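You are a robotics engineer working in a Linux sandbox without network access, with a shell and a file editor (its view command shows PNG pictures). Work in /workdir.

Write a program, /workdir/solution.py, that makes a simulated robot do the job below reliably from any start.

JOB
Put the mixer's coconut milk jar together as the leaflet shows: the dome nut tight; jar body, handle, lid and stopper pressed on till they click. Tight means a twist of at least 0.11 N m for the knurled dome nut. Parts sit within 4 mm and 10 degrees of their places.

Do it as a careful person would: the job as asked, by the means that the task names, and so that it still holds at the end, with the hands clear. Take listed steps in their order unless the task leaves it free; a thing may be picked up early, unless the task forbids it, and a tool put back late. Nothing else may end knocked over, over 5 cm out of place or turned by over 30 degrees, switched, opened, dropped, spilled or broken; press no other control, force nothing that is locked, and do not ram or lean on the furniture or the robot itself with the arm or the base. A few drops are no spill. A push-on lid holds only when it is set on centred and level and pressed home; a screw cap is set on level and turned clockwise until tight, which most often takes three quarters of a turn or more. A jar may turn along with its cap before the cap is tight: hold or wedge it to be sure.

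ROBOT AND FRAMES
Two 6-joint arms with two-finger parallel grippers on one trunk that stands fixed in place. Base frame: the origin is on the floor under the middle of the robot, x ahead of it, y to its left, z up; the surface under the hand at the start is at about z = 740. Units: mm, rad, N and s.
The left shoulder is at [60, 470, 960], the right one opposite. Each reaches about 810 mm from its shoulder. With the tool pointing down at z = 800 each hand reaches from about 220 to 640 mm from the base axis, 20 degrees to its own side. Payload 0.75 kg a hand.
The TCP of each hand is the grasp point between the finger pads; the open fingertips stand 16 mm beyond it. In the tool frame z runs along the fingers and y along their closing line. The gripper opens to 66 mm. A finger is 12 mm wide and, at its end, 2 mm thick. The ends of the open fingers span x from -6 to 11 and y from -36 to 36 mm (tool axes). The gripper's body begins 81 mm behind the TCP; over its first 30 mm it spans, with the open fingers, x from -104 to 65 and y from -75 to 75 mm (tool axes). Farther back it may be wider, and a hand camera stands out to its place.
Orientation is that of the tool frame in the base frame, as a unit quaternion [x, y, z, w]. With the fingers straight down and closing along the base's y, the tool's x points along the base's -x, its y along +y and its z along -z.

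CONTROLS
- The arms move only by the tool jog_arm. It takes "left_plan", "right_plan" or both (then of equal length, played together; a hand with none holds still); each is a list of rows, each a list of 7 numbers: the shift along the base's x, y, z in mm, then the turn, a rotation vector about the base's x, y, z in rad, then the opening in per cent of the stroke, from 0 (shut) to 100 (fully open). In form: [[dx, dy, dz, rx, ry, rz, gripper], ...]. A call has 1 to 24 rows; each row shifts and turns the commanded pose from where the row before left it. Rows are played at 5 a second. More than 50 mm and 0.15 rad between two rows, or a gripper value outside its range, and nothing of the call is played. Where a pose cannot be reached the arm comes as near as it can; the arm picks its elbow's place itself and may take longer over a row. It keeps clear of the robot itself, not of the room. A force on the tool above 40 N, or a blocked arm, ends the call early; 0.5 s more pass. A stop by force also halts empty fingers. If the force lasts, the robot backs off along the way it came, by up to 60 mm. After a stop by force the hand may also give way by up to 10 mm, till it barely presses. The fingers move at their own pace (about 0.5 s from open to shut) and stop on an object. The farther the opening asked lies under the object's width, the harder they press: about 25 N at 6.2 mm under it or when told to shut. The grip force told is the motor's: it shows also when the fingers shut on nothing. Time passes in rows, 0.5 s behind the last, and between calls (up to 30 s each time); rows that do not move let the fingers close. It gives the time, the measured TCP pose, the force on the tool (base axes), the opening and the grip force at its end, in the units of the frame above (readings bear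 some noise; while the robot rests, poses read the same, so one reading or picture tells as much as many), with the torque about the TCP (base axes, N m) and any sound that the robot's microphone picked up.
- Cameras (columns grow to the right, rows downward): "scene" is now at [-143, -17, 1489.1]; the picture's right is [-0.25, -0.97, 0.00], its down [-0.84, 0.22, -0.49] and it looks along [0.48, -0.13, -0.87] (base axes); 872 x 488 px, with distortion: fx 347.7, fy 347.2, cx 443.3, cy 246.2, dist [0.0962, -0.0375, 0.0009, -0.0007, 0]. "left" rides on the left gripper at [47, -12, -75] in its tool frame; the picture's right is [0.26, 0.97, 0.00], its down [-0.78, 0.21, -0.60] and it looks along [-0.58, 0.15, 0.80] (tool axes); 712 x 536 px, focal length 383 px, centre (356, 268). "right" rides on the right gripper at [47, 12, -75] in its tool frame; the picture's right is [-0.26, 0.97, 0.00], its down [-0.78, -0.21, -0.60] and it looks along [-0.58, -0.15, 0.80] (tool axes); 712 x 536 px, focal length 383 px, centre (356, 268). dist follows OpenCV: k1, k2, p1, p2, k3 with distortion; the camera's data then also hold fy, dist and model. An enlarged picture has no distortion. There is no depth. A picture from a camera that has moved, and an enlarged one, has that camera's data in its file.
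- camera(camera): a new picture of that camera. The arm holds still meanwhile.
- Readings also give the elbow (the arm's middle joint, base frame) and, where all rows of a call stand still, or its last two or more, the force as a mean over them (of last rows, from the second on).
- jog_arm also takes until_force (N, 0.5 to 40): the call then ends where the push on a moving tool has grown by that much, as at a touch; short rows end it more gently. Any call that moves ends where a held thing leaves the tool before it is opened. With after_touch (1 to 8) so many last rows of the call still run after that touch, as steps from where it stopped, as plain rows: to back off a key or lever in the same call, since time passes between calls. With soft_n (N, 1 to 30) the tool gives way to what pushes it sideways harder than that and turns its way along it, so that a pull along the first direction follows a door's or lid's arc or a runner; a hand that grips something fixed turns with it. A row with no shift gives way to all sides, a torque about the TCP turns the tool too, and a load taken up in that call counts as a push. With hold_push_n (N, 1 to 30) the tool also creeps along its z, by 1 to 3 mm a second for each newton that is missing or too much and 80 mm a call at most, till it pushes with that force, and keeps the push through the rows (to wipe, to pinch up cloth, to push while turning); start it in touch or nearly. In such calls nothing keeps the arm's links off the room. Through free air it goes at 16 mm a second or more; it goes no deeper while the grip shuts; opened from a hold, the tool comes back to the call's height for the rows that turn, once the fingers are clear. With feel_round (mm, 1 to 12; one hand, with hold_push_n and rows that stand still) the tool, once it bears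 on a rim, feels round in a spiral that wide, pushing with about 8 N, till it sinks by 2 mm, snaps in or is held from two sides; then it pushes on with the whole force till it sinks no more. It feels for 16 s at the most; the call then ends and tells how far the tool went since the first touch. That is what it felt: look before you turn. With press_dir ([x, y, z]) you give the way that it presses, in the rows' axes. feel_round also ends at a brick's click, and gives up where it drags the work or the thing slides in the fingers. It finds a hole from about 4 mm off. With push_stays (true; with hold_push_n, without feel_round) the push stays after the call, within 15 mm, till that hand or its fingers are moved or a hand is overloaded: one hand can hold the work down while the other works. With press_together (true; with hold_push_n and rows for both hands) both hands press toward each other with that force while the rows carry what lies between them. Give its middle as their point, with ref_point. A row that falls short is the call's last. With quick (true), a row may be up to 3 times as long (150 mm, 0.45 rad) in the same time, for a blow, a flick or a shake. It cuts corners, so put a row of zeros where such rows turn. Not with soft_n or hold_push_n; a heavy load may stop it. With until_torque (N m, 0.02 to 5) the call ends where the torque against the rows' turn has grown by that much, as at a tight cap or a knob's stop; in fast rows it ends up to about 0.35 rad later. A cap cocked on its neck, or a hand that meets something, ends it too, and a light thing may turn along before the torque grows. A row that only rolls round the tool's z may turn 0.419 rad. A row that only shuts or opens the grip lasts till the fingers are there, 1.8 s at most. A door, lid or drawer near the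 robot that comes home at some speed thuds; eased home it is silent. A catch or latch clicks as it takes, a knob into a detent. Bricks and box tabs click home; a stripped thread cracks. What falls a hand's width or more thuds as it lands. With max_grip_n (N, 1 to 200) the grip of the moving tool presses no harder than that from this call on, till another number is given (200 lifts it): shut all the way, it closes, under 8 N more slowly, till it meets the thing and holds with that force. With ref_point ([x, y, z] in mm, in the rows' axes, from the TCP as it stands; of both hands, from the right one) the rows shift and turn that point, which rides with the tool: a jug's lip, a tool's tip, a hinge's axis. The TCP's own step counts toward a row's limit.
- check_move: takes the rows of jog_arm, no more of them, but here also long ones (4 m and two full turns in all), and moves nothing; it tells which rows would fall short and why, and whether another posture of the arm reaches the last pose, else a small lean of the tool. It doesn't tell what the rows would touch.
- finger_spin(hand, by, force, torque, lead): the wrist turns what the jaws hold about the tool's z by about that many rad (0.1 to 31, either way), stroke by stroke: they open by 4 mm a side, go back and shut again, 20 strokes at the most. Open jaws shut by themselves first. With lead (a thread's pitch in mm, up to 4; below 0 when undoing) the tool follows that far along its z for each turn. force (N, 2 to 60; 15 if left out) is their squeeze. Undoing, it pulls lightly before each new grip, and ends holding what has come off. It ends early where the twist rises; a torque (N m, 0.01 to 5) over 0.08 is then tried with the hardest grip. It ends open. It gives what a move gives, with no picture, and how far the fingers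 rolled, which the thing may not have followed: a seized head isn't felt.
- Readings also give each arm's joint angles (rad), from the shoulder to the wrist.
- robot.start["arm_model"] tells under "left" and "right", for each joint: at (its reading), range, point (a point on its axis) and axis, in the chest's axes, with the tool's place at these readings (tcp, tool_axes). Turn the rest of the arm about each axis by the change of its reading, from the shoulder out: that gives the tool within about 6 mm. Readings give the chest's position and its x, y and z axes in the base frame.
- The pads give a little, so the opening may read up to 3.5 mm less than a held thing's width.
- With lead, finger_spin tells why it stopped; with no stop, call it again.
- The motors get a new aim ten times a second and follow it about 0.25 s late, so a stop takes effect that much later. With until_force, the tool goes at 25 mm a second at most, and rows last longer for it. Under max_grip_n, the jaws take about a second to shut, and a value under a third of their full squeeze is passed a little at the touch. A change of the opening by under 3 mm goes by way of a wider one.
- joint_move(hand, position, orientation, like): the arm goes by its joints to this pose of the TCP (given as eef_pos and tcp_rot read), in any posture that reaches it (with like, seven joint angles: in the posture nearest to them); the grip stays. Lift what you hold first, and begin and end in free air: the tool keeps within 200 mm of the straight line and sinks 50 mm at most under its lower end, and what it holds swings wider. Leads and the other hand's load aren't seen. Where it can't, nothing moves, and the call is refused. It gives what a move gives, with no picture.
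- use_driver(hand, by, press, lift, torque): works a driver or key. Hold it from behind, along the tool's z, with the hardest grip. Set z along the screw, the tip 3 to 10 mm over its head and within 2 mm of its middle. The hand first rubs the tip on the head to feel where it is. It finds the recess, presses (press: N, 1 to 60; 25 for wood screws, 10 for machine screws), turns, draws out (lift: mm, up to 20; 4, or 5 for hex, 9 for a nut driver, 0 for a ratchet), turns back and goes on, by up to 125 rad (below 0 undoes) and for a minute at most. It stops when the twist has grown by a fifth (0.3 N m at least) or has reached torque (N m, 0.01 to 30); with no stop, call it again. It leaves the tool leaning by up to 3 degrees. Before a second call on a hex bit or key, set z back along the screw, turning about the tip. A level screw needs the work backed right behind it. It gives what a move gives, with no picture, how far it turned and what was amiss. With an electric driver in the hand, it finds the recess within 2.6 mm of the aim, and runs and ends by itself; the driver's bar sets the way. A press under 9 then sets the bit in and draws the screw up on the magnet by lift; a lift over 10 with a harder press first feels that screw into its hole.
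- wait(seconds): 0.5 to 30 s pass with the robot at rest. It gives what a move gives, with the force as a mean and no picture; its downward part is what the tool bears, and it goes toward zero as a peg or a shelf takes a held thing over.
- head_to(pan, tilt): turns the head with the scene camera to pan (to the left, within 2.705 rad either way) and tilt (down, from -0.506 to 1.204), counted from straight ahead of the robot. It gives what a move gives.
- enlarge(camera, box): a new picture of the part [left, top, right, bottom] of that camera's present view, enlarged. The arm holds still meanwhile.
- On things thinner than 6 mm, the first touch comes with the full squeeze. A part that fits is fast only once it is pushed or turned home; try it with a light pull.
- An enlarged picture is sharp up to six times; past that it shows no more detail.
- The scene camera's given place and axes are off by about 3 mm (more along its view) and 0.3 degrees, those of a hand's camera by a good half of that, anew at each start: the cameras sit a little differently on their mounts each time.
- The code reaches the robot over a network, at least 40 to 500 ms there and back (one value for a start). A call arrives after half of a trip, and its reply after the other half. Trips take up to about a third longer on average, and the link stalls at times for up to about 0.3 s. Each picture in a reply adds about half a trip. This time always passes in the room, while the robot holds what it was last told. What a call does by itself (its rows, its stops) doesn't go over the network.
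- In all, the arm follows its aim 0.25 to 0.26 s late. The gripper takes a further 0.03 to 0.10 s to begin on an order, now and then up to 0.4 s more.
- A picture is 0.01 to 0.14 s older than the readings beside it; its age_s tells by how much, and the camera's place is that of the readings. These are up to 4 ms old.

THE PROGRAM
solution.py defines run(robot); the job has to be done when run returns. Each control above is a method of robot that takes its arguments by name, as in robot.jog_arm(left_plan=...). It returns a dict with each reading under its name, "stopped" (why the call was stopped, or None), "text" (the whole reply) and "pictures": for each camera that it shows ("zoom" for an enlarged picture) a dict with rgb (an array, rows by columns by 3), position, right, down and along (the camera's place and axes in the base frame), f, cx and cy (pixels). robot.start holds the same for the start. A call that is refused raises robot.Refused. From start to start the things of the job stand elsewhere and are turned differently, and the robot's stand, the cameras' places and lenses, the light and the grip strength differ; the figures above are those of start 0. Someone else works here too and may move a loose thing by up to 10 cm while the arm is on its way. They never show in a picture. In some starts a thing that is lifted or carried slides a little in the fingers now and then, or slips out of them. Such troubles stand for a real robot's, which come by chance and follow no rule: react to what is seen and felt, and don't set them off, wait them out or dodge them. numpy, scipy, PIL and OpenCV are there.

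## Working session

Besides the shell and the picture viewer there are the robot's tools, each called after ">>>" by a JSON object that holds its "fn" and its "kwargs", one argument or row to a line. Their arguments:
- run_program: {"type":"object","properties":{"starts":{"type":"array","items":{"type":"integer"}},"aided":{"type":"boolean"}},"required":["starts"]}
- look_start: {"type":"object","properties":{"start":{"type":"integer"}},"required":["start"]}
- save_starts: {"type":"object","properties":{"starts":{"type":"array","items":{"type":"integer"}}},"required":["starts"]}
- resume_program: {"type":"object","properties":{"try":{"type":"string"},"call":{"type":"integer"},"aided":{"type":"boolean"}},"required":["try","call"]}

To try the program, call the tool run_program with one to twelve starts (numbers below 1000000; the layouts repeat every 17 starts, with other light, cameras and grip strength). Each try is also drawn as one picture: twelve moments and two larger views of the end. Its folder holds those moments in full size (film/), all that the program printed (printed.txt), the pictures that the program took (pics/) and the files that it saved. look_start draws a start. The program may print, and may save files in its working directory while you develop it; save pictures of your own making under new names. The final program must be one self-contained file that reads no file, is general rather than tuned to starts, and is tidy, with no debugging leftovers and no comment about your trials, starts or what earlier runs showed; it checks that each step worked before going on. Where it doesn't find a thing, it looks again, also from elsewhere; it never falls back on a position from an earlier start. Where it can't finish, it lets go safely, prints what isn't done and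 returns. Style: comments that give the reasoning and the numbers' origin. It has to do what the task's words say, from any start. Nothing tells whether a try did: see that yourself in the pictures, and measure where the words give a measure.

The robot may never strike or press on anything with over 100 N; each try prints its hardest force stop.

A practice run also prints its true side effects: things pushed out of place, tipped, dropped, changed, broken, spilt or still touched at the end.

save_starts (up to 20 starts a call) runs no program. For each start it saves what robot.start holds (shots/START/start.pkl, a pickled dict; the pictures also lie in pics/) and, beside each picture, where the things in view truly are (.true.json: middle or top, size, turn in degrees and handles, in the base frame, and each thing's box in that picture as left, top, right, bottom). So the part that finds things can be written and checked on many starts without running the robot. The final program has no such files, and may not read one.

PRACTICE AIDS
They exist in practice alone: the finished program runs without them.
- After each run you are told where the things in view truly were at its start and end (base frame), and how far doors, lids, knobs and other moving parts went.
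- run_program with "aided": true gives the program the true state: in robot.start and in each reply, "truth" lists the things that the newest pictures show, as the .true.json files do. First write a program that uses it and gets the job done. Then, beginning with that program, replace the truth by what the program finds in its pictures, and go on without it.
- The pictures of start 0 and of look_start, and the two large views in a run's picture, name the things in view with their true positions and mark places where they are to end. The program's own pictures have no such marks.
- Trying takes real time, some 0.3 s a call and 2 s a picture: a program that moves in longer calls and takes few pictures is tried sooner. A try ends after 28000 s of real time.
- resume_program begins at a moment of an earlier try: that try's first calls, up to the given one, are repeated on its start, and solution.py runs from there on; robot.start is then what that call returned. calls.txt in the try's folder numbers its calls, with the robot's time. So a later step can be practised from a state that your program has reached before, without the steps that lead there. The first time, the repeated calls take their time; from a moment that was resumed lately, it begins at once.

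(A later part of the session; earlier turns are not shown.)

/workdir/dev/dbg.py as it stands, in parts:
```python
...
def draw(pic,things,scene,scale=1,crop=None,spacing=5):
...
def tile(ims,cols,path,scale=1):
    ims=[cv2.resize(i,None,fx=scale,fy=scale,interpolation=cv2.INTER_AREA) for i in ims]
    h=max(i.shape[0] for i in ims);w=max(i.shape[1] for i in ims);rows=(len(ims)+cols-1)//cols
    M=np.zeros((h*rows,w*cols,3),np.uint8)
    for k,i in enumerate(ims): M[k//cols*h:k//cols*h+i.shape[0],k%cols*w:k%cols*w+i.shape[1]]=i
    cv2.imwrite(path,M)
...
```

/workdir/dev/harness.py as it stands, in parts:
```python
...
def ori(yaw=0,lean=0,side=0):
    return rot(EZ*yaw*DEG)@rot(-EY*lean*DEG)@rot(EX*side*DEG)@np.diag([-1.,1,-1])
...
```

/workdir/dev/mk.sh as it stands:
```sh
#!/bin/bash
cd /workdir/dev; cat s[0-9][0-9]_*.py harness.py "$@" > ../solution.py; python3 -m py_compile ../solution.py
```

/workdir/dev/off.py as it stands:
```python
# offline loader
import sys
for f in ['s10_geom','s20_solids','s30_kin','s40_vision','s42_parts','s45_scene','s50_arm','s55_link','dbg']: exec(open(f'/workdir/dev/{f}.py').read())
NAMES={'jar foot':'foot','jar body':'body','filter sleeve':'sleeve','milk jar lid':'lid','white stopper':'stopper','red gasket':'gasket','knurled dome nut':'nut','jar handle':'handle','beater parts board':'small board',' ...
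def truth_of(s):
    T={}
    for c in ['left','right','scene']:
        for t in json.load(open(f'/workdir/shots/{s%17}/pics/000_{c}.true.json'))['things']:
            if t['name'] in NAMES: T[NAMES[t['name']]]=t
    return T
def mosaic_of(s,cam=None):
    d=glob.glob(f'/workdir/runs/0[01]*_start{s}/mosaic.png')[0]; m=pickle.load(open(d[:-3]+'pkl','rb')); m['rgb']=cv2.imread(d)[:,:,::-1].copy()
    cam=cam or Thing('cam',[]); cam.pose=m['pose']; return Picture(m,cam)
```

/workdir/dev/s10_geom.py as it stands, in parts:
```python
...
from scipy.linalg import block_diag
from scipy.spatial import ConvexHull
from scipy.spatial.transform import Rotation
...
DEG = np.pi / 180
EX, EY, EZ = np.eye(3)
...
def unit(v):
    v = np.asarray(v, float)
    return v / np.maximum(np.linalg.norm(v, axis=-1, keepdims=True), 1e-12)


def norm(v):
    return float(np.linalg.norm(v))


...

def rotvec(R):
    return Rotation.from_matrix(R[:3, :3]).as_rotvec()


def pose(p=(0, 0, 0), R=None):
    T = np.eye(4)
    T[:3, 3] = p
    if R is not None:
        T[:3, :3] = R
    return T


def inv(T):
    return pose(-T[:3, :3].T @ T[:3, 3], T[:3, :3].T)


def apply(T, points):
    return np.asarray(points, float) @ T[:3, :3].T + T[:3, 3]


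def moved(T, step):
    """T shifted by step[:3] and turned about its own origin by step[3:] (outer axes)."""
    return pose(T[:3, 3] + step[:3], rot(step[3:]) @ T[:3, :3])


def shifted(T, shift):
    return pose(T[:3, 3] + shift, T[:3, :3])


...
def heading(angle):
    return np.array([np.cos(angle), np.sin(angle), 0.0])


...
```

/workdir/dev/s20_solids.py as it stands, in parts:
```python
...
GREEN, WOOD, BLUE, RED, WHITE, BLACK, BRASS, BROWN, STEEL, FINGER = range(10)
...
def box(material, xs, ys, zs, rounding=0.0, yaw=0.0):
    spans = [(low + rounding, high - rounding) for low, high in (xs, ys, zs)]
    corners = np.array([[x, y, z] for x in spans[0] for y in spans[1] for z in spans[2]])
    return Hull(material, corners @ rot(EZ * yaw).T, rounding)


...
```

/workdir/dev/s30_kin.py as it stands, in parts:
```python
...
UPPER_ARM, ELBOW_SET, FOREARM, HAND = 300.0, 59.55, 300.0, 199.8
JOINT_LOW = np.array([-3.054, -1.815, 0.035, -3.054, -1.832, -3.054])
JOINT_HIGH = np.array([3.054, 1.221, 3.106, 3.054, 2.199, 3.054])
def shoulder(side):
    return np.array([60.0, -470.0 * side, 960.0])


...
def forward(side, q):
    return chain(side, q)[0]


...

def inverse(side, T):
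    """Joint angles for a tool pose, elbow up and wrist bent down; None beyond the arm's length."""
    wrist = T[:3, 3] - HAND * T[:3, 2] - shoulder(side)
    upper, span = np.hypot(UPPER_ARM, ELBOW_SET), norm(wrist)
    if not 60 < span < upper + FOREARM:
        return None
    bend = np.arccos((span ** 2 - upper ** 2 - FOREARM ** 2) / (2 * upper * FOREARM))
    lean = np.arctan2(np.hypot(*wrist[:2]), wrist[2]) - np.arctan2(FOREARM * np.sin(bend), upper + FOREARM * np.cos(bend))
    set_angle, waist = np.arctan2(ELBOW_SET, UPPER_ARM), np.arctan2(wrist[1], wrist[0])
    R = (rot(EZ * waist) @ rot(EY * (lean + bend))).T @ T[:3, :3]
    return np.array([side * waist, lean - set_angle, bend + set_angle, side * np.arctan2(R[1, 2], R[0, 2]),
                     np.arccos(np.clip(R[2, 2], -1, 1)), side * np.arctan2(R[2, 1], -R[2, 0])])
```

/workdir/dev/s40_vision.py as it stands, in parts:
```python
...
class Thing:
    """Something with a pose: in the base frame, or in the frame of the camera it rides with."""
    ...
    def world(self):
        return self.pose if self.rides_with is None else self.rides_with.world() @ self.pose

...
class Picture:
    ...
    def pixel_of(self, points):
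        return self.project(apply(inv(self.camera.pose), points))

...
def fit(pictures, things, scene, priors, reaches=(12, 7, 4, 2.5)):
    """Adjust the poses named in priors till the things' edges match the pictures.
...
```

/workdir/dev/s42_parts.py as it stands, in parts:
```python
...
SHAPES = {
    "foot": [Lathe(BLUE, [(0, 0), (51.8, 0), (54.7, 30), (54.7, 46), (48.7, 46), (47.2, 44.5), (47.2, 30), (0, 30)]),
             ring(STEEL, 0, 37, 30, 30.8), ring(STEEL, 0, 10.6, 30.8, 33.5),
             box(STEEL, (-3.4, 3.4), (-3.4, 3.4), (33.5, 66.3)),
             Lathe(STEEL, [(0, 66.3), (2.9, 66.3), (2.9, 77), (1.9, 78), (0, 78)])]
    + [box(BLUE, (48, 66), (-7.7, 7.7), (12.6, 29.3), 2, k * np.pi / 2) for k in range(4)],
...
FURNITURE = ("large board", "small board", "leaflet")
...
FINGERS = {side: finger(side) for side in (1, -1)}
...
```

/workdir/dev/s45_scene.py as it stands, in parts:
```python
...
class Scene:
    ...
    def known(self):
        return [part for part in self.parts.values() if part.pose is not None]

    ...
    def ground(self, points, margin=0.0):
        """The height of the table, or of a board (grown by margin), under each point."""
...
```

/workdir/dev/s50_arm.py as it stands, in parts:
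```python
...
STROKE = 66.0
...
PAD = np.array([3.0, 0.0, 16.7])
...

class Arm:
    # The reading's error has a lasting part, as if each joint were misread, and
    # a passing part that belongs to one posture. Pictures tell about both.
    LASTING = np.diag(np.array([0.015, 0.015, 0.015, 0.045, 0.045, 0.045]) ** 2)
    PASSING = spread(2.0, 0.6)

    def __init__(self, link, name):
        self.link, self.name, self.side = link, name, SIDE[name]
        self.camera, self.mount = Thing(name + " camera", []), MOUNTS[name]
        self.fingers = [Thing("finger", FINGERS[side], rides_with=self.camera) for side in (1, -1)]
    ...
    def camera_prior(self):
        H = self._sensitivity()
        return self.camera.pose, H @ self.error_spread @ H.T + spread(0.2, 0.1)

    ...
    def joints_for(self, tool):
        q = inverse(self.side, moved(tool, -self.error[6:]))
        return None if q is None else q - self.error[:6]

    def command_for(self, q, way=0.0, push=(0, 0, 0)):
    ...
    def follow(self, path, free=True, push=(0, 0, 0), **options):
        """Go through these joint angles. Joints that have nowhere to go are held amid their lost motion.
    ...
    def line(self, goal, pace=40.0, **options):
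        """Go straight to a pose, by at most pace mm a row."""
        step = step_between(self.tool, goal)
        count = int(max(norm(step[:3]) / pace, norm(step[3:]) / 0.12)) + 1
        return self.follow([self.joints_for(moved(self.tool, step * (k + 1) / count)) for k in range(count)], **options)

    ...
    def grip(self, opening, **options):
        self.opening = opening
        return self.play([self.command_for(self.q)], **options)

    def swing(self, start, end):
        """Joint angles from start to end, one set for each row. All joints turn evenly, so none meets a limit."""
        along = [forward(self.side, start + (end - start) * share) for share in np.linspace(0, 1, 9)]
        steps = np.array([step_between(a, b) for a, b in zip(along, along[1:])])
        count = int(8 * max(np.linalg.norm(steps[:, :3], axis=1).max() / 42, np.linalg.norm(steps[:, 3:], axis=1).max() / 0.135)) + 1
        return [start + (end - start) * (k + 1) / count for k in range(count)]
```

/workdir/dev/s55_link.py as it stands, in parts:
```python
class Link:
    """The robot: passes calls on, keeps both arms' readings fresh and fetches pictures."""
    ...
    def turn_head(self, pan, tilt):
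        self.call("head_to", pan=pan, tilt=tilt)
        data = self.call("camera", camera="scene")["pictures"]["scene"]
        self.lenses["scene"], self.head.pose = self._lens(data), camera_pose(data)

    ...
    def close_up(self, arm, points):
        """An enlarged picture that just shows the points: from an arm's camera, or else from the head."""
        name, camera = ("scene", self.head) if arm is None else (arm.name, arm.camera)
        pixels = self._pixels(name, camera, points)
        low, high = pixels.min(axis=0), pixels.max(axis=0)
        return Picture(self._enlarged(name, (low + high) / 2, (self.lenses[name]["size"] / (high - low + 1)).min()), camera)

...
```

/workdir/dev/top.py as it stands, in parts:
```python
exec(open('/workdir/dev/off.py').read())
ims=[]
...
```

View /workdir/pics/top.png

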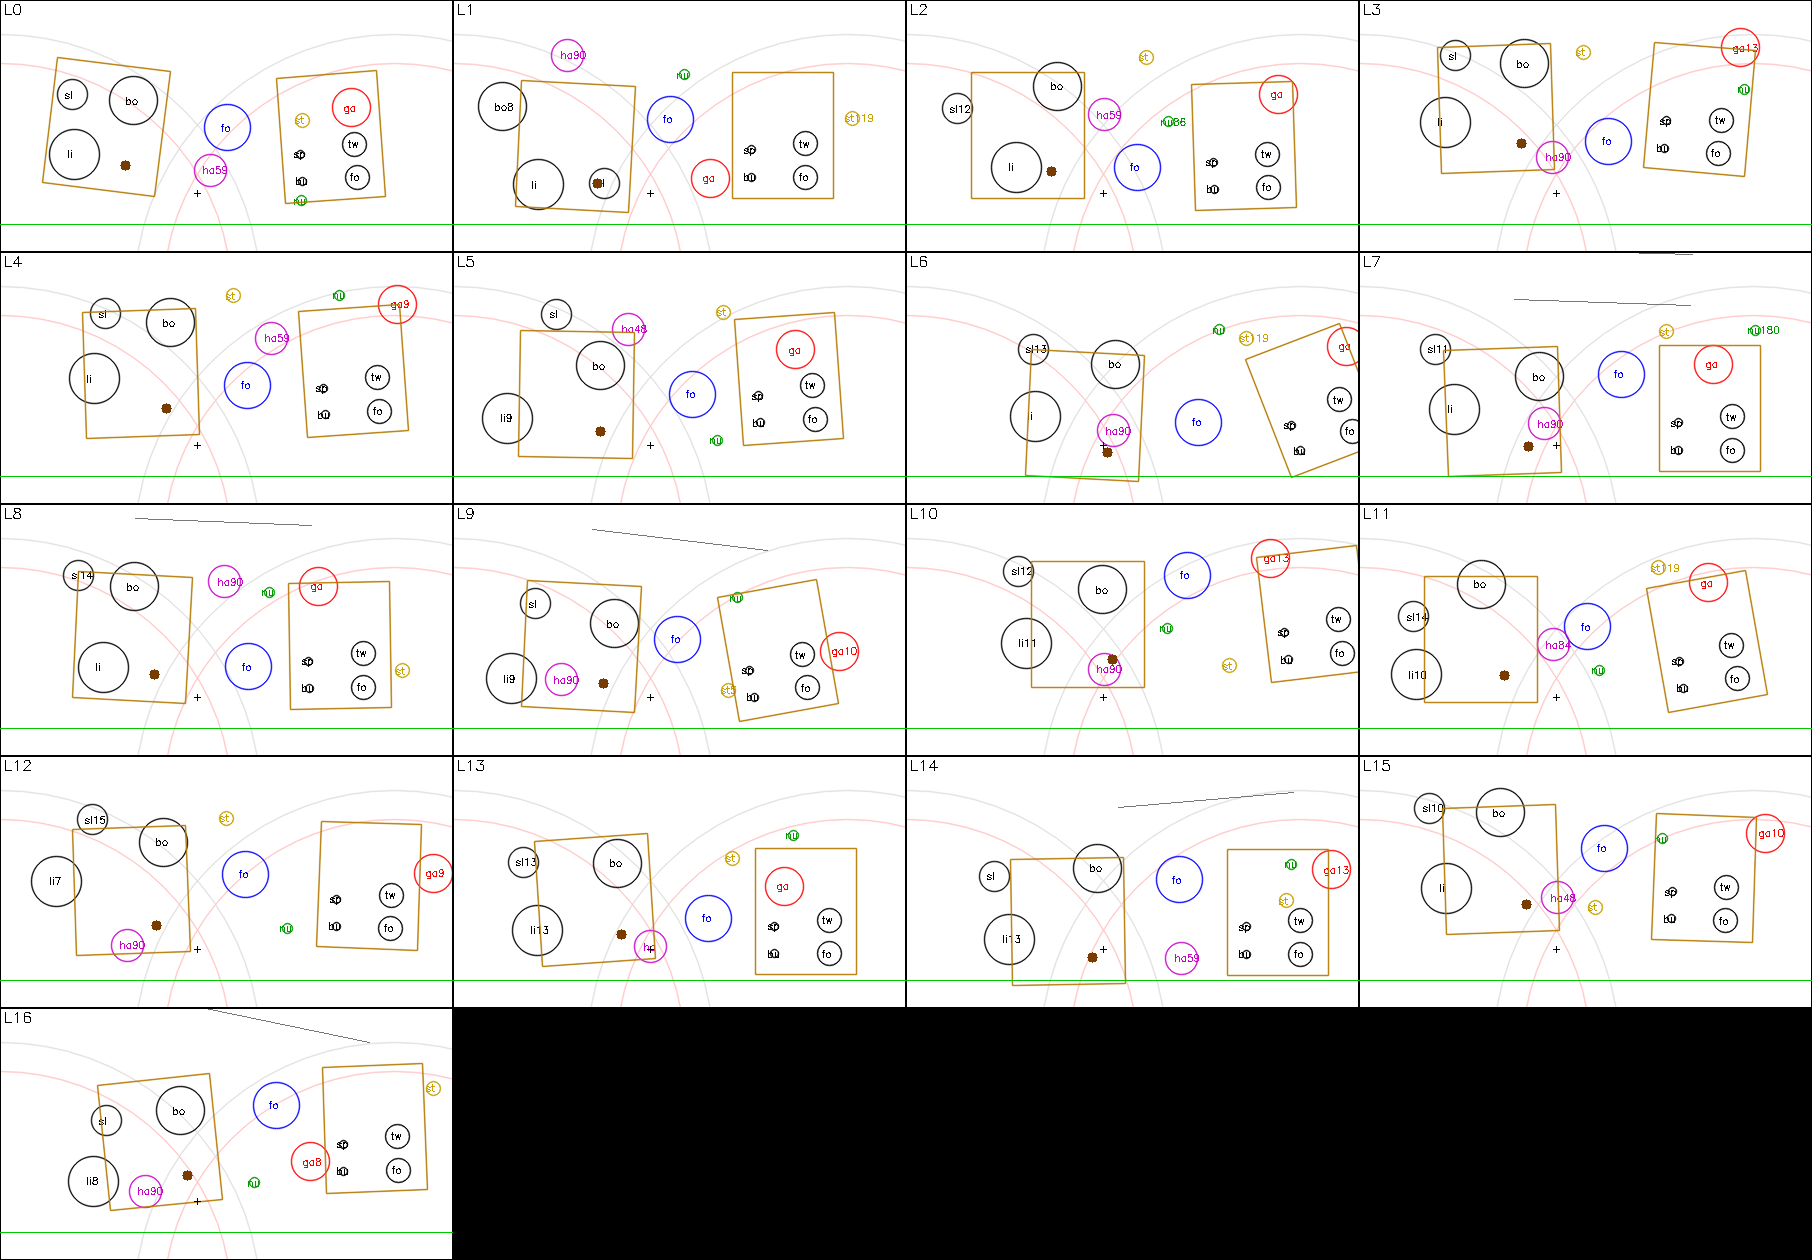

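```bash
cd /workdir/dev && cat > e15.py <<'E'
def main(rb):
    L=Link(rb); a,b=L.arms
    b.follow(b.swing(b.q,b.joints_for(pose([250,460,1060],ori(0)))))
    L.turn_head(-0.3,0.75); eye=L.head.pose[:3,3]; c=np.array([400,-200,1080.]); v=unit(c-eye); r=unit(np.cross(v,EZ)); u=np.cross(r,v)
    ims=[]
    for name,z,y in (('x',-u,r),('y',-u,v),('-x',-u,-r),('z',v,r)):
        R=np.c_[np.cross(y,z),y,z]; T=pose(c+z*90,R); q=a.joints_for(T); print(name,q)
        a.follow(a.swing(a.q,q))
        p=L.close_up(None,apply(a.tool,[(x,y,z) for x in(-110,110) for y in(-110,110) for z in(20,-240)]))
        t=Thing('h',FINGERS[1][:0],None); 
        fit([p],a.fingers,a.fingers,{a.camera:a.camera_prior()},(20,12,7,4)); T=a.camera.pose@inv(a.mount)
        im=draw(p,a.fingers,a.fingers)
        ax={'x':(1,2),'-x':(1,2),'y':(0,2),'z':(0,1)}[name]
        for i in range(-250,151,25):
          for k in (0,1):
            P=np.zeros((2,3)); P[:,2]=-90 if name=='z' else 0; P[:,ax[k]]=i; P[:,ax[1-k]]=(-250,150); px=p.pixel_of(apply(T,P))
            cv2.line(im,tuple(px[0].astype(int)),tuple(px[1].astype(int)),(0,255,0) if i%100 else (0,160,255),1)
        ims.append(cv2.addWeighted(im,.35,(255*(p.rgb[:,:,::-1]/255.)**.6).astype(np.uint8),.65,0))
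    tile(ims,2,'hand.png')
E
./mk.sh x0.py e15.py
```

```text
(no output)
```

>>> {"fn": "run_program", "kwargs": {
  "starts": [17]
}}

```text
start 17: the program ran to its end; ended at 35 s after 15 calls; force stops 0; side effects: none; picture: runs/026_start17/film.png
truly, at the start (base frame, mm): jar foot middle [456.0, -72.0, 779.0], turned -103.0 degrees; black seal bush middle [328.0, -251.0, 763.0], turned -86.0 degrees; four-armed beater middle [337.0, -380.0, 763.0], turned -86.0 degrees; brass spacer middle [393.0, -246.0, 763.0], turned -86.0 degrees; two-armed beater middle [417.0, -375.0, 763.0], turned -86.0 degrees; red gasket middle [503.0, -368.0, 756.0], turned -108.0 degrees; filter sleeve middle [534.0, 298.0, 801.0], turned 103.0 degrees; knurled dome nut middle [282.0, -247.0, 762.0], turned -24.0 degrees; jar body middle [520.0, 152.0, 804.0], turned -97.0 degrees; jar handle middle [355.0, -30.0, 755.0], turned -164.0 degrees; milk jar lid middle [392.0, 292.0, 767.0], turned -97.0 degrees; white stopper middle [473.0, -250.0, 768.0], turned -171.0 degrees; beater parts board middle [433.0, -319.0, 753.0], turned -86.0 degrees; jar parts board middle [458.0, 216.0, 788.0], turned -97.0 degrees
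truly, at the end (base frame, mm): jar foot middle [456.0, -72.0, 779.0], turned -103.0 degrees; black seal bush middle [328.0, -251.0, 763.0], turned -86.0 degrees; four-armed beater middle [337.0, -380.0, 763.0], turned -86.0 degrees; brass spacer middle [393.0, -246.0, 763.0], turned -86.0 degrees; two-armed beater middle [417.0, -375.0, 763.0], turned -86.0 degrees; red gasket middle [503.0, -368.0, 756.0], turned -108.0 degrees; filter sleeve middle [534.0, 298.0, 801.0], turned 103.0 degrees; knurled dome nut middle [282.0, -247.0, 762.0], turned -24.0 degrees; jar body middle [520.0, 152.0, 804.0], turned -97.0 degrees; jar handle middle [355.0, -30.0, 755.0], turned -164.0 degrees; milk jar lid middle [392.0, 292.0, 767.0], turned -97.0 degrees; white stopper middle [473.0, -250.0, 768.0], turned -171.0 degrees; beater parts board middle [433.0, -319.0, 753.0], turned -86.0 degrees; jar leaflet middle [782.0, -4.0, 873.0], turned -101.0 degrees; jar parts board middle [458.0, 216.0, 788.0], turned -97.0 degrees
x [ 0.55  0.42  1.29  0.51  1.85 -2.23]
y [0.55 0.42 1.29 0.51 1.85 2.48]
-x [0.55 0.42 1.29 0.51 1.85 0.91]
z [ 0.86  0.17  1.73 -0.99  1.06 -1.53]
```

View /workdir/runs/026_start17/hand.png

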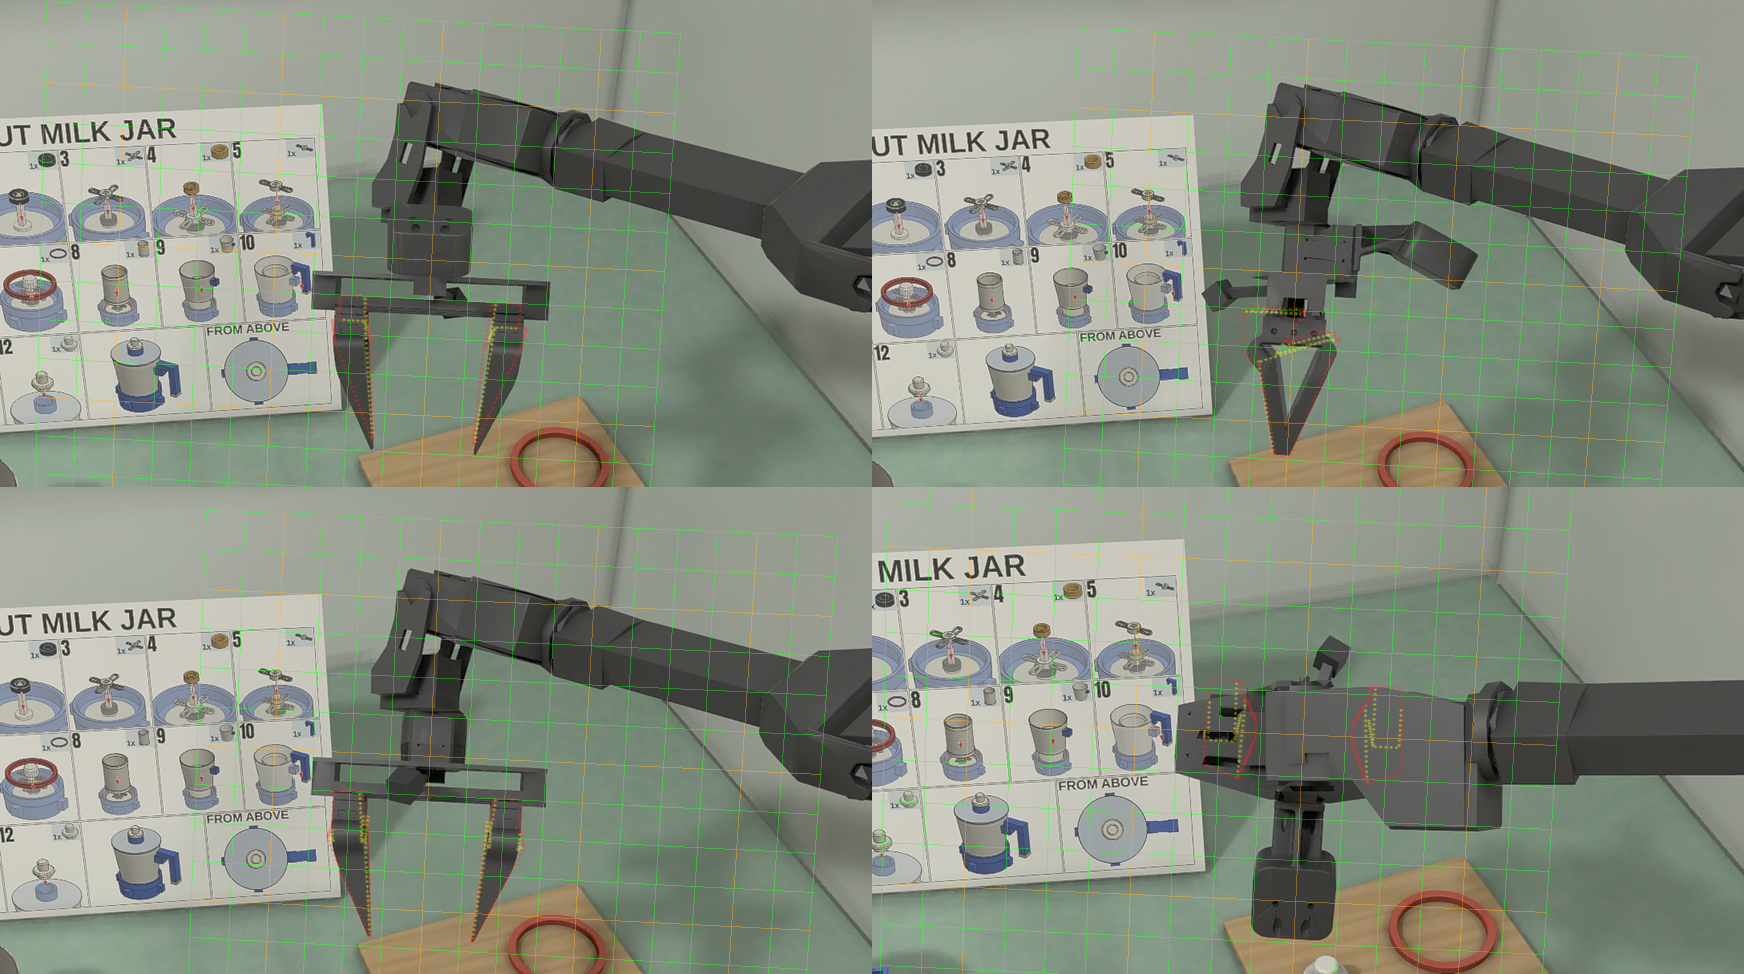

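```bash
cd /workdir/dev && python3 - <<'E'
s=open('s30_kin.py').read()
i=s.index('def inverse(side, T):')
s=s[:i]+'''def inverse(side, T):
    """Joint angles for one tool pose or many, elbow up and wrist bent down; nan beyond the arm's length."""
    x, y, z = np.moveaxis(T[..., :3, 3] - HAND * T[..., :3, 2] - shoulder(side), -1, 0)
    upper, set_angle = np.hypot(UPPER_ARM, ELBOW_SET), np.arctan2(ELBOW_SET, UPPER_ARM)
    with np.errstate(invalid="ignore"):
        bend = np.arccos((x * x + y * y + z * z - upper ** 2 - FOREARM ** 2) / (2 * upper * FOREARM))
    lean = np.arctan2(np.hypot(x, y), z) - np.arctan2(FOREARM * np.sin(bend), upper + FOREARM * np.cos(bend))
    waist = np.arctan2(y, x)
    R = turns(EY, -lean - bend) @ turns(EZ, -waist) @ T[..., :3, :3]
    return np.stack([side * waist, lean - set_angle, bend + set_angle, side * np.arctan2(R[..., 1, 2], R[..., 0, 2]),
                     np.arccos(np.clip(R[..., 2, 2], -1, 1)), side * np.arctan2(R[..., 2, 1], -R[..., 2, 0])], axis=-1)


def awkwardness(q):
    """How ill a posture suits fine work; inf if it leaves no room to correct a few degrees in any joint."""
    with np.errstate(invalid="ignore"):
        possible = np.all((q > [-2.4, -1.2, 0.6, -1.9, 0.35, -2.85]) & (q < [2.4, 1.12, 2.7, 1.9, 2.08, 2.85]), axis=-1)
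    stretch, straight_wrist = np.maximum(1.0 - q[..., 2], 0) / 0.3, np.maximum(0.8 - q[..., 4], 0) / 0.4
    return np.where(possible, stretch ** 2 + straight_wrist ** 2 + 0.02 * q[..., 5] ** 2, np.inf)


def raised(side, q, rise):
    """The posture with the hand so much higher, and drawn in towards the shoulder where the arm is too short."""
    T = shifted(forward(side, q), EZ * rise)
    wrist = T[:3, 3] - HAND * T[:3, 2] - shoulder(side)
    reach = np.sqrt(max(590.0 ** 2 - wrist[2] ** 2, 200.0 ** 2))
    high = inverse(side, shifted(T, -unit(wrist * [1, 1, 0]) * max(norm(wrist[:2]) - reach, 0)))
    return q if rise <= 0 else np.clip(high, JOINT_LOW + 0.05, JOINT_HIGH - 0.05)
'''
open('s30_kin.py','w').write(s)
s=open('s10_geom.py').read()
s=s.replace('''def rotvec(R):''','''def turns(axis, angles):
    """Rotation matrices about one unit axis, by any number of angles."""
    K, angles = np.cross(np.eye(3), axis), np.asarray(angles)[..., None, None]
    return np.eye(3) + np.sin(angles) * K + (1 - np.cos(angles)) * K @ K


def rotvec(R):''')
s=s.replace("from scipy.spatial import ConvexHull","from scipy.spatial import ConvexHull, cKDTree")
open('s10_geom.py','w').write(s)
s=open('s50_arm.py').read()
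s=s.replace('''        q = inverse(self.side, moved(tool, -self.error[6:]))
        return None if q is None else q - self.error[:6]
''','''        q = inverse(self.side, moved(tool, -self.error[6:])) - self.error[:6]
        if not np.all((q > JOINT_LOW) & (q < JOINT_HIGH)):
            raise Setback("the %s arm cannot reach that far" % self.name)
        return q
''')
s=s.replace('''class Arm:
''','''class Setback(Exception):
    """A step did not go as planned."""


class Arm:
''')
open('s50_arm.py','w').write(s)
E
cat > s60_plan.py <<'E'
# ---------------------------------------------------------------------------
# Planning: which hand takes a part how, where there is room, and by which way.
# ---------------------------------------------------------------------------
def shell(xs, ys, zs, spacing=10.0):
    """Points on the faces of a box."""
    lines = [np.linspace(low, high, int((high - low) / spacing) + 2) for low, high in (xs, ys, zs)]
    grid = np.stack(np.meshgrid(*lines), axis=-1).reshape(-1, 3)
    return grid[np.any((grid == grid.min(axis=0)) | (grid == grid.max(axis=0)), axis=1)]


def finger_points():
    """Points round one shut finger, from its sections (z, least x, greatest x, thickness)."""
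    sections = np.array([(-81, -28, 31, 29), (-52, -28, 31, 29), (-42, -23, 22, 28), (-20, -15, 17, 19), (16.7, -2, 9, 1)])
    rings = []
    for z in (16.7, 13, 9, 5, 0, -6, -13, -20, -28, -36, -44, -52, -61, -71):
        low, high, thickness = (np.interp(z, sections[:, 0], sections[:, k]) for k in (1, 2, 3))
        ring_ = shell((low, high), (0.07 * max(-z, 0), thickness), (z - 99, z + 99), 5.0 if z > -10 else 9.0)
        rings.append(np.unique(ring_[np.abs(ring_[:, 2] - z) < 98][:, :2], axis=0) @ np.eye(2, 3) + EZ * z)
    return np.vstack(rings)


# The rail, motor, bracket, camera and wrist, measured in the head camera's pictures.
HAND_POINTS = np.vstack([shell((-20, 22), (-75, 75), (-104, -81)), shell((-44, 20), (-22, 22), (-137, -104), 14),
                         shell((-118, -44), (-27, 27), (-146, -104), 14), shell((22, 65), (-26, 26), (-98, -72)),
                         shell((-36, 36), (-36, 36), (-228, -137), 18)])
FINGER_POINTS = finger_points()


def hand_shape(opening):
    """Points on the hand, and the room that each needs: the farther from the fingertips, the less sure its place."""
    finger_ = FINGER_POINTS + EY * opening / 2
    points = np.vstack([finger_, finger_ * [1, -1, 1], HAND_POINTS])
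    return points, np.minimum(0.5 + 0.07 * (PAD[2] - points[:, 2]), 9.0)


class Room:
    """Some of the scene's things, as obstacles."""
    AMPLE = 30.0

    def __init__(self, scene, without=(), more=()):
        self.scene = scene
        clouds = [part.cloud()[part.materials != WOOD] for part in scene.known() if part not in without]
        self.points = np.vstack(clouds + list(more) + [np.zeros((1, 3))])
        self.tree = cKDTree(self.points)

    def distance(self, points):
        return np.minimum(self.tree.query(points, distance_upper_bound=self.AMPLE)[0], self.AMPLE)

    def clearance(self, tool, shape):
        """The room to spare between the obstacles and a shape that rides with the tool, and under it."""
        points, margins = apply(tool, shape[0]), shape[1]
        return np.min(self.distance(points) - margins), np.min(points[:, 2] - self.scene.ground(points) - margins)

    def rise_to_clear(self, cloud):
        """How far something must go straight up to be above all that stands in it or close round it."""
        near = cKDTree(cloud[::3, :2]).query(self.points[:, :2], distance_upper_bound=14)[0] < 14
        return float(np.max(self.points[near, 2], initial=0) - cloud[:, 2].min())


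class Grips:
    """All the ways to take one part: tool poses in its frame, each with the width held and a cost."""

    def __init__(self, name):
        self.poses, self.widths, self.costs = [], [], []
        round_ = np.arange(0, 360, 15) * DEG
        if name in ("bush", "spacer", "nut", "lid", "stopper"):
            height, width, bite = {"bush": (4.5, 25, 4), "spacer": (4.5, 18.7, 4), "nut": (8, 24.6, 5.5),
                                   "lid": (22, 37.6, 7), "stopper": (24, 19.6, 5.5)}[name]
            for angle in round_:
                # The nut is turned by rolling the tool, so it belongs on the tool's axis.
                self._add(EZ * height, heading(angle), width, bite, ahead=0.5 if name == "nut" else PAD[0])
        elif "beater" in name:
            four = name.startswith("four")
            for angle in (45, 135, 225, 315) if four else (90, 270):
                self._add(EZ * 4.5, heading(angle * DEG), 25 if four else 18.5, 4, leans=20 if four else 40)
        elif name == "handle":
            for sign in (1, -1):
                self._add((12, 0, 79), sign * EY, 20.6, 6)
                self._add((28, 0, 79), sign * EY, 20.6, 6, cost=0.3)
                for height in (30, 50, 68):
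                    self._add((43.3, 0, height), sign * EY, 21.8, 7, cost=1.0)
                    self._add((43.3, 0, min(height, 60)), sign * EX, 15.7, 8, cost=1.0)
        else:
            # Rings too wide for the gripper are pinched by their wall.
            radius, height, width, bite, flare = {"foot": (51, 39.5, 7.5, 6.5, 0), "gasket": (42.7, 5.5, 7, 2.5, 0),
                                                  "sleeve": (35.6, 90, 3.2, 8, 0), "body": (56.6, 96, 1.5, 9, 0.131)}[name]
            for angle in round_:
                for sign in (1, -1):
                    self._add(radius * heading(angle) + EZ * height, sign * unit(heading(angle) - flare * EZ), width, bite, leans=50)
        self.poses, self.widths, self.costs = np.array(self.poses), np.array(self.widths), np.array(self.costs)

    def _add(self, contact, closing, width, bite, leans=170, ahead=PAD[0], cost=0.0):
        """Grips that close along one line through the contact, with the fingertips bite mm beyond it."""
        down = unit(closing * closing[2] - EZ)
        upright = np.c_[np.cross(closing, down), closing, down]
        for R in turns(closing, np.arange(-leans, leans + 1, 10) * DEG) @ upright:
            self.poses.append(pose(contact - R @ [ahead, 0, PAD[2] - bite], R))
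            self.widths.append(width)
            self.costs.append(cost)


GRIPS = {name: Grips(name) for name in SHAPES if name not in FURNITURE}


class Move:
    """A plan to take a part from where it lies to a goal pose with one grip."""

    def __init__(self, arm, part, grip, width, goal, lift, drop, cost):
        self.arm, self.part, self.grip, self.width, self.goal = arm, part, grip, width, goal
        self.lift, self.drop, self.cost = lift, drop, cost
        self.opening, self.release = min(width + 20, STROKE), min(width + 12, STROKE)


def posture_costs(arm, tools, rise):
    """What it costs an arm to work at each of these tool poses and rise mm above it."""
    above = tools.copy()
    above[..., 2, 3] += rise
    lean = np.arccos(np.clip(-tools[..., 2, 2], -1, 1))
    costs = np.maximum(awkwardness(inverse(arm.side, tools)), 0.7 * awkwardness(inverse(arm.side, above)))
    return np.where(lean < 80 * DEG, costs + (lean / (22 * DEG)) ** 2, np.inf)


def crowding(room, tool, opening, ground_counts=True):
    """What it costs that things are near a hand which comes down to this pose; inf if it would touch."""
    shape = hand_shape(opening)
    spare, over_ground = room.clearance(tool, shape)
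    for rise in (12, 30):
        spare = min(spare, room.clearance(shifted(tool, EZ * rise), shape)[0]) if spare > 0 else spare
    return np.inf if spare <= 0 or over_ground < -0.1 else (max(8 - spare, 0) / 4) ** 2


def plan_move(scene, arms, part, goals, goal_costs=0.0, most_lean=80 * DEG, start=None):
    """The cheapest Move of a part to one of the goal poses, or None. Only hopeful ones are checked for room."""
    grips, goals = GRIPS[part.name], np.array(goals)
    start = part.world() if start is None else start
    group = scene.group(part)
    room = Room(scene, without=group)
    own = np.vstack([apply(inv(part.world()) @ p.world(), p.points) for p in group])
    own_tree = cKDTree(own)
    lift = max(room.rise_to_clear(apply(start, own)), 12) + 14
    drops = [max(room.rise_to_clear(apply(goals[0], own)), 12) + 14] * len(goals)
    options = []
    for arm in arms:
        taking = posture_costs(arm, start @ grips.poses, lift) + grips.costs
        usable = np.flatnonzero(taking < np.inf)
        tools = goals[None] @ grips.poses[usable, None]
        costs = taking[usable, None] + posture_costs(arm, tools, drops[0]) + goal_costs
        costs[tools[..., 2, 2] > -np.cos(most_lean)] = np.inf
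        options += [(costs[i, k], arm, usable[i], k) for i, k in zip(*np.nonzero(costs < np.inf))]
    best, at_start, at_goal = None, {}, {}
    for cost, arm, index, k in sorted(options, key=lambda option: option[0]):
        if best is not None and cost > best.cost - 0.1 or len(at_goal) > 1500:
            break
        move = Move(arm, part, grips.poses[index], grips.widths[index], goals[k], lift, drops[k], cost)
        if index not in at_start:
            points, margins = hand_shape(move.opening)
            on_itself = np.min(own_tree.query(apply(move.grip, points), distance_upper_bound=10)[0] - 0.5 * margins) < 1.0
            at_start[index] = np.inf if on_itself else crowding(room, start @ move.grip, move.opening)
        if at_start[index] < np.inf:
            tool = move.goal @ move.grip
            key = (tuple((tool[:3] * [20, 20, 20, 1]).round().ravel()), move.release)
            if key not in at_goal:
                at_goal[key] = crowding(room, tool, move.release)
            move.cost += at_start[index] + at_goal[key]
            if move.cost < (np.inf if best is None else best.cost):
                best = move
    return best


def plan_route(scene, arm, goal):
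    """Joint angles, row by row, to a goal posture: as low as leaves the hand and its load 20 mm of room."""
    load = scene.group(arm.held) if arm.held else []
    room, (points, margins) = Room(scene, without=load), hand_shape(arm.width)
    for part in load:
        cloud = apply(inv(arm.tool), part.cloud()[::len(part.points) // 400 + 1])
        points, margins = np.vstack([points, cloud]), np.r_[margins, np.full(len(cloud), 2.0)]

    def spare(q):
        return min(room.clearance(forward(arm.side, q + arm.error[:6]), (points, margins)))

    ends = [arm.q, goal]
    heights, spares = [forward(arm.side, q)[2, 3] for q in ends], [spare(q) for q in ends]
    best = (-np.inf, None)
    for level in min(heights) + np.array([0, 20, 45, 75, 110, 150, 200, 260]):
        corners = [ends[0]] + [raised(arm.side, q, level - z) for q, z in zip(ends, heights)] + [ends[1]]
        legs = [arm.swing(a, b) for a, b in zip(corners, corners[1:])]
        path = np.array([arm.q] + [q for leg in legs for q in leg])
        fine = np.array([a + (b - a) * share for a, b in zip(path, path[1:]) for share in (0.33, 0.67, 1)])
        # Near its ends a way cannot have more room than they have.
        places = np.array([forward(arm.side, q)[:3, 3] for q in fine])
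        needed = np.min([np.full(len(fine), 20.0)] + [
            s - 4 + 0.15 * np.linalg.norm(places - forward(arm.side, q)[:3, 3], axis=1) for q, s in zip(ends, spares)], axis=0)
        worst = min(spare(q) - need for q, need in zip(fine, needed))
        if worst > best[0] + 1:
            best = (worst, path[1:])
        if worst >= 0:
            break
    if best[0] < -14:
        raise Setback("there is no free way for the %s arm" % arm.name)
    return best[1]


def free_sites(scene, radius, without, spacing=15.0):
    """Places on the table or a board where a disc would lie flat, with each one's distance to the nearest thing."""
    grid = np.stack(np.meshgrid(np.arange(235 + radius, 620, spacing), np.arange(-480, 330, spacing), 0.0), axis=-1).reshape(-1, 3)
    rim = grid[:, None] + (radius + 8) * turns(EZ, np.arange(24) * 15 * DEG)[:, :, 0]
    grid[:, 2] = scene.ground(grid)
    flat = np.all(scene.ground(rim) == grid[:, 2:], axis=1)
    spare = cKDTree(Room(scene, without).points[:, :2]).query(grid[:, :2])[0] - radius
    keep = flat & (spare > 10)
    return grid[keep], spare[keep]
E
python3 - <<'E'
s=open('/workdir/dev/s50_arm.py').read()
s=s.replace('''        return [start + (end - start) * (k + 1) / count for k in range(count)]
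''','''        if np.abs(end - start).max() < 1e-6:
            return []
        # The first and last rows are half as long, to start and stop gently.
        return [start + (end - start) * min((k + 0.5) / count, 1) for k in range(count + 1)]
''')
open('/workdir/dev/s50_arm.py','w').write(s)
s=open('/workdir/dev/off.py').read()
s=s.replace("'s55_link','dbg'","'s55_link','s60_plan','dbg'")
open('/workdir/dev/off.py','w').write(s)
E
cat > p1.py <<'E'
exec(open('/workdir/dev/off.py').read())
print(len(HAND_POINTS),len(FINGER_POINTS),{n:len(g.poses) for n,g in GRIPS.items()})
for s in (1,-1):
    q=np.array([.5,.4,1.3,.3,1.2,-2.]); print(inverse(s,forward(s,q)),inverse(s,np.array([forward(s,q),pose([2000,0,0])])))
E
time python3 p1.py
```

```text
814 202 {'foot': 528, 'bush': 840, 'four-armed beater': 20, 'spacer': 840, 'two-armed beater': 18, 'nut': 840, 'gasket': 528, 'sleeve': 528, 'body': 528, 'handle': 560, 'lid': 840, 'stopper': 840}
[ 0.5  0.4  1.3  0.3  1.2 -2. ] [[ 0.5   0.4   1.3   0.3   1.2  -2.  ]
 [ 0.24   nan   nan   nan   nan   nan]]
[ 0.5  0.4  1.3  0.3  1.2 -2. ] [[ 0.5   0.4   1.3   0.3   1.2  -2.  ]
 [ 0.24   nan   nan   nan   nan   nan]]
real	0m1.144s
user	0m1.055s
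sys	0m0.160s
```

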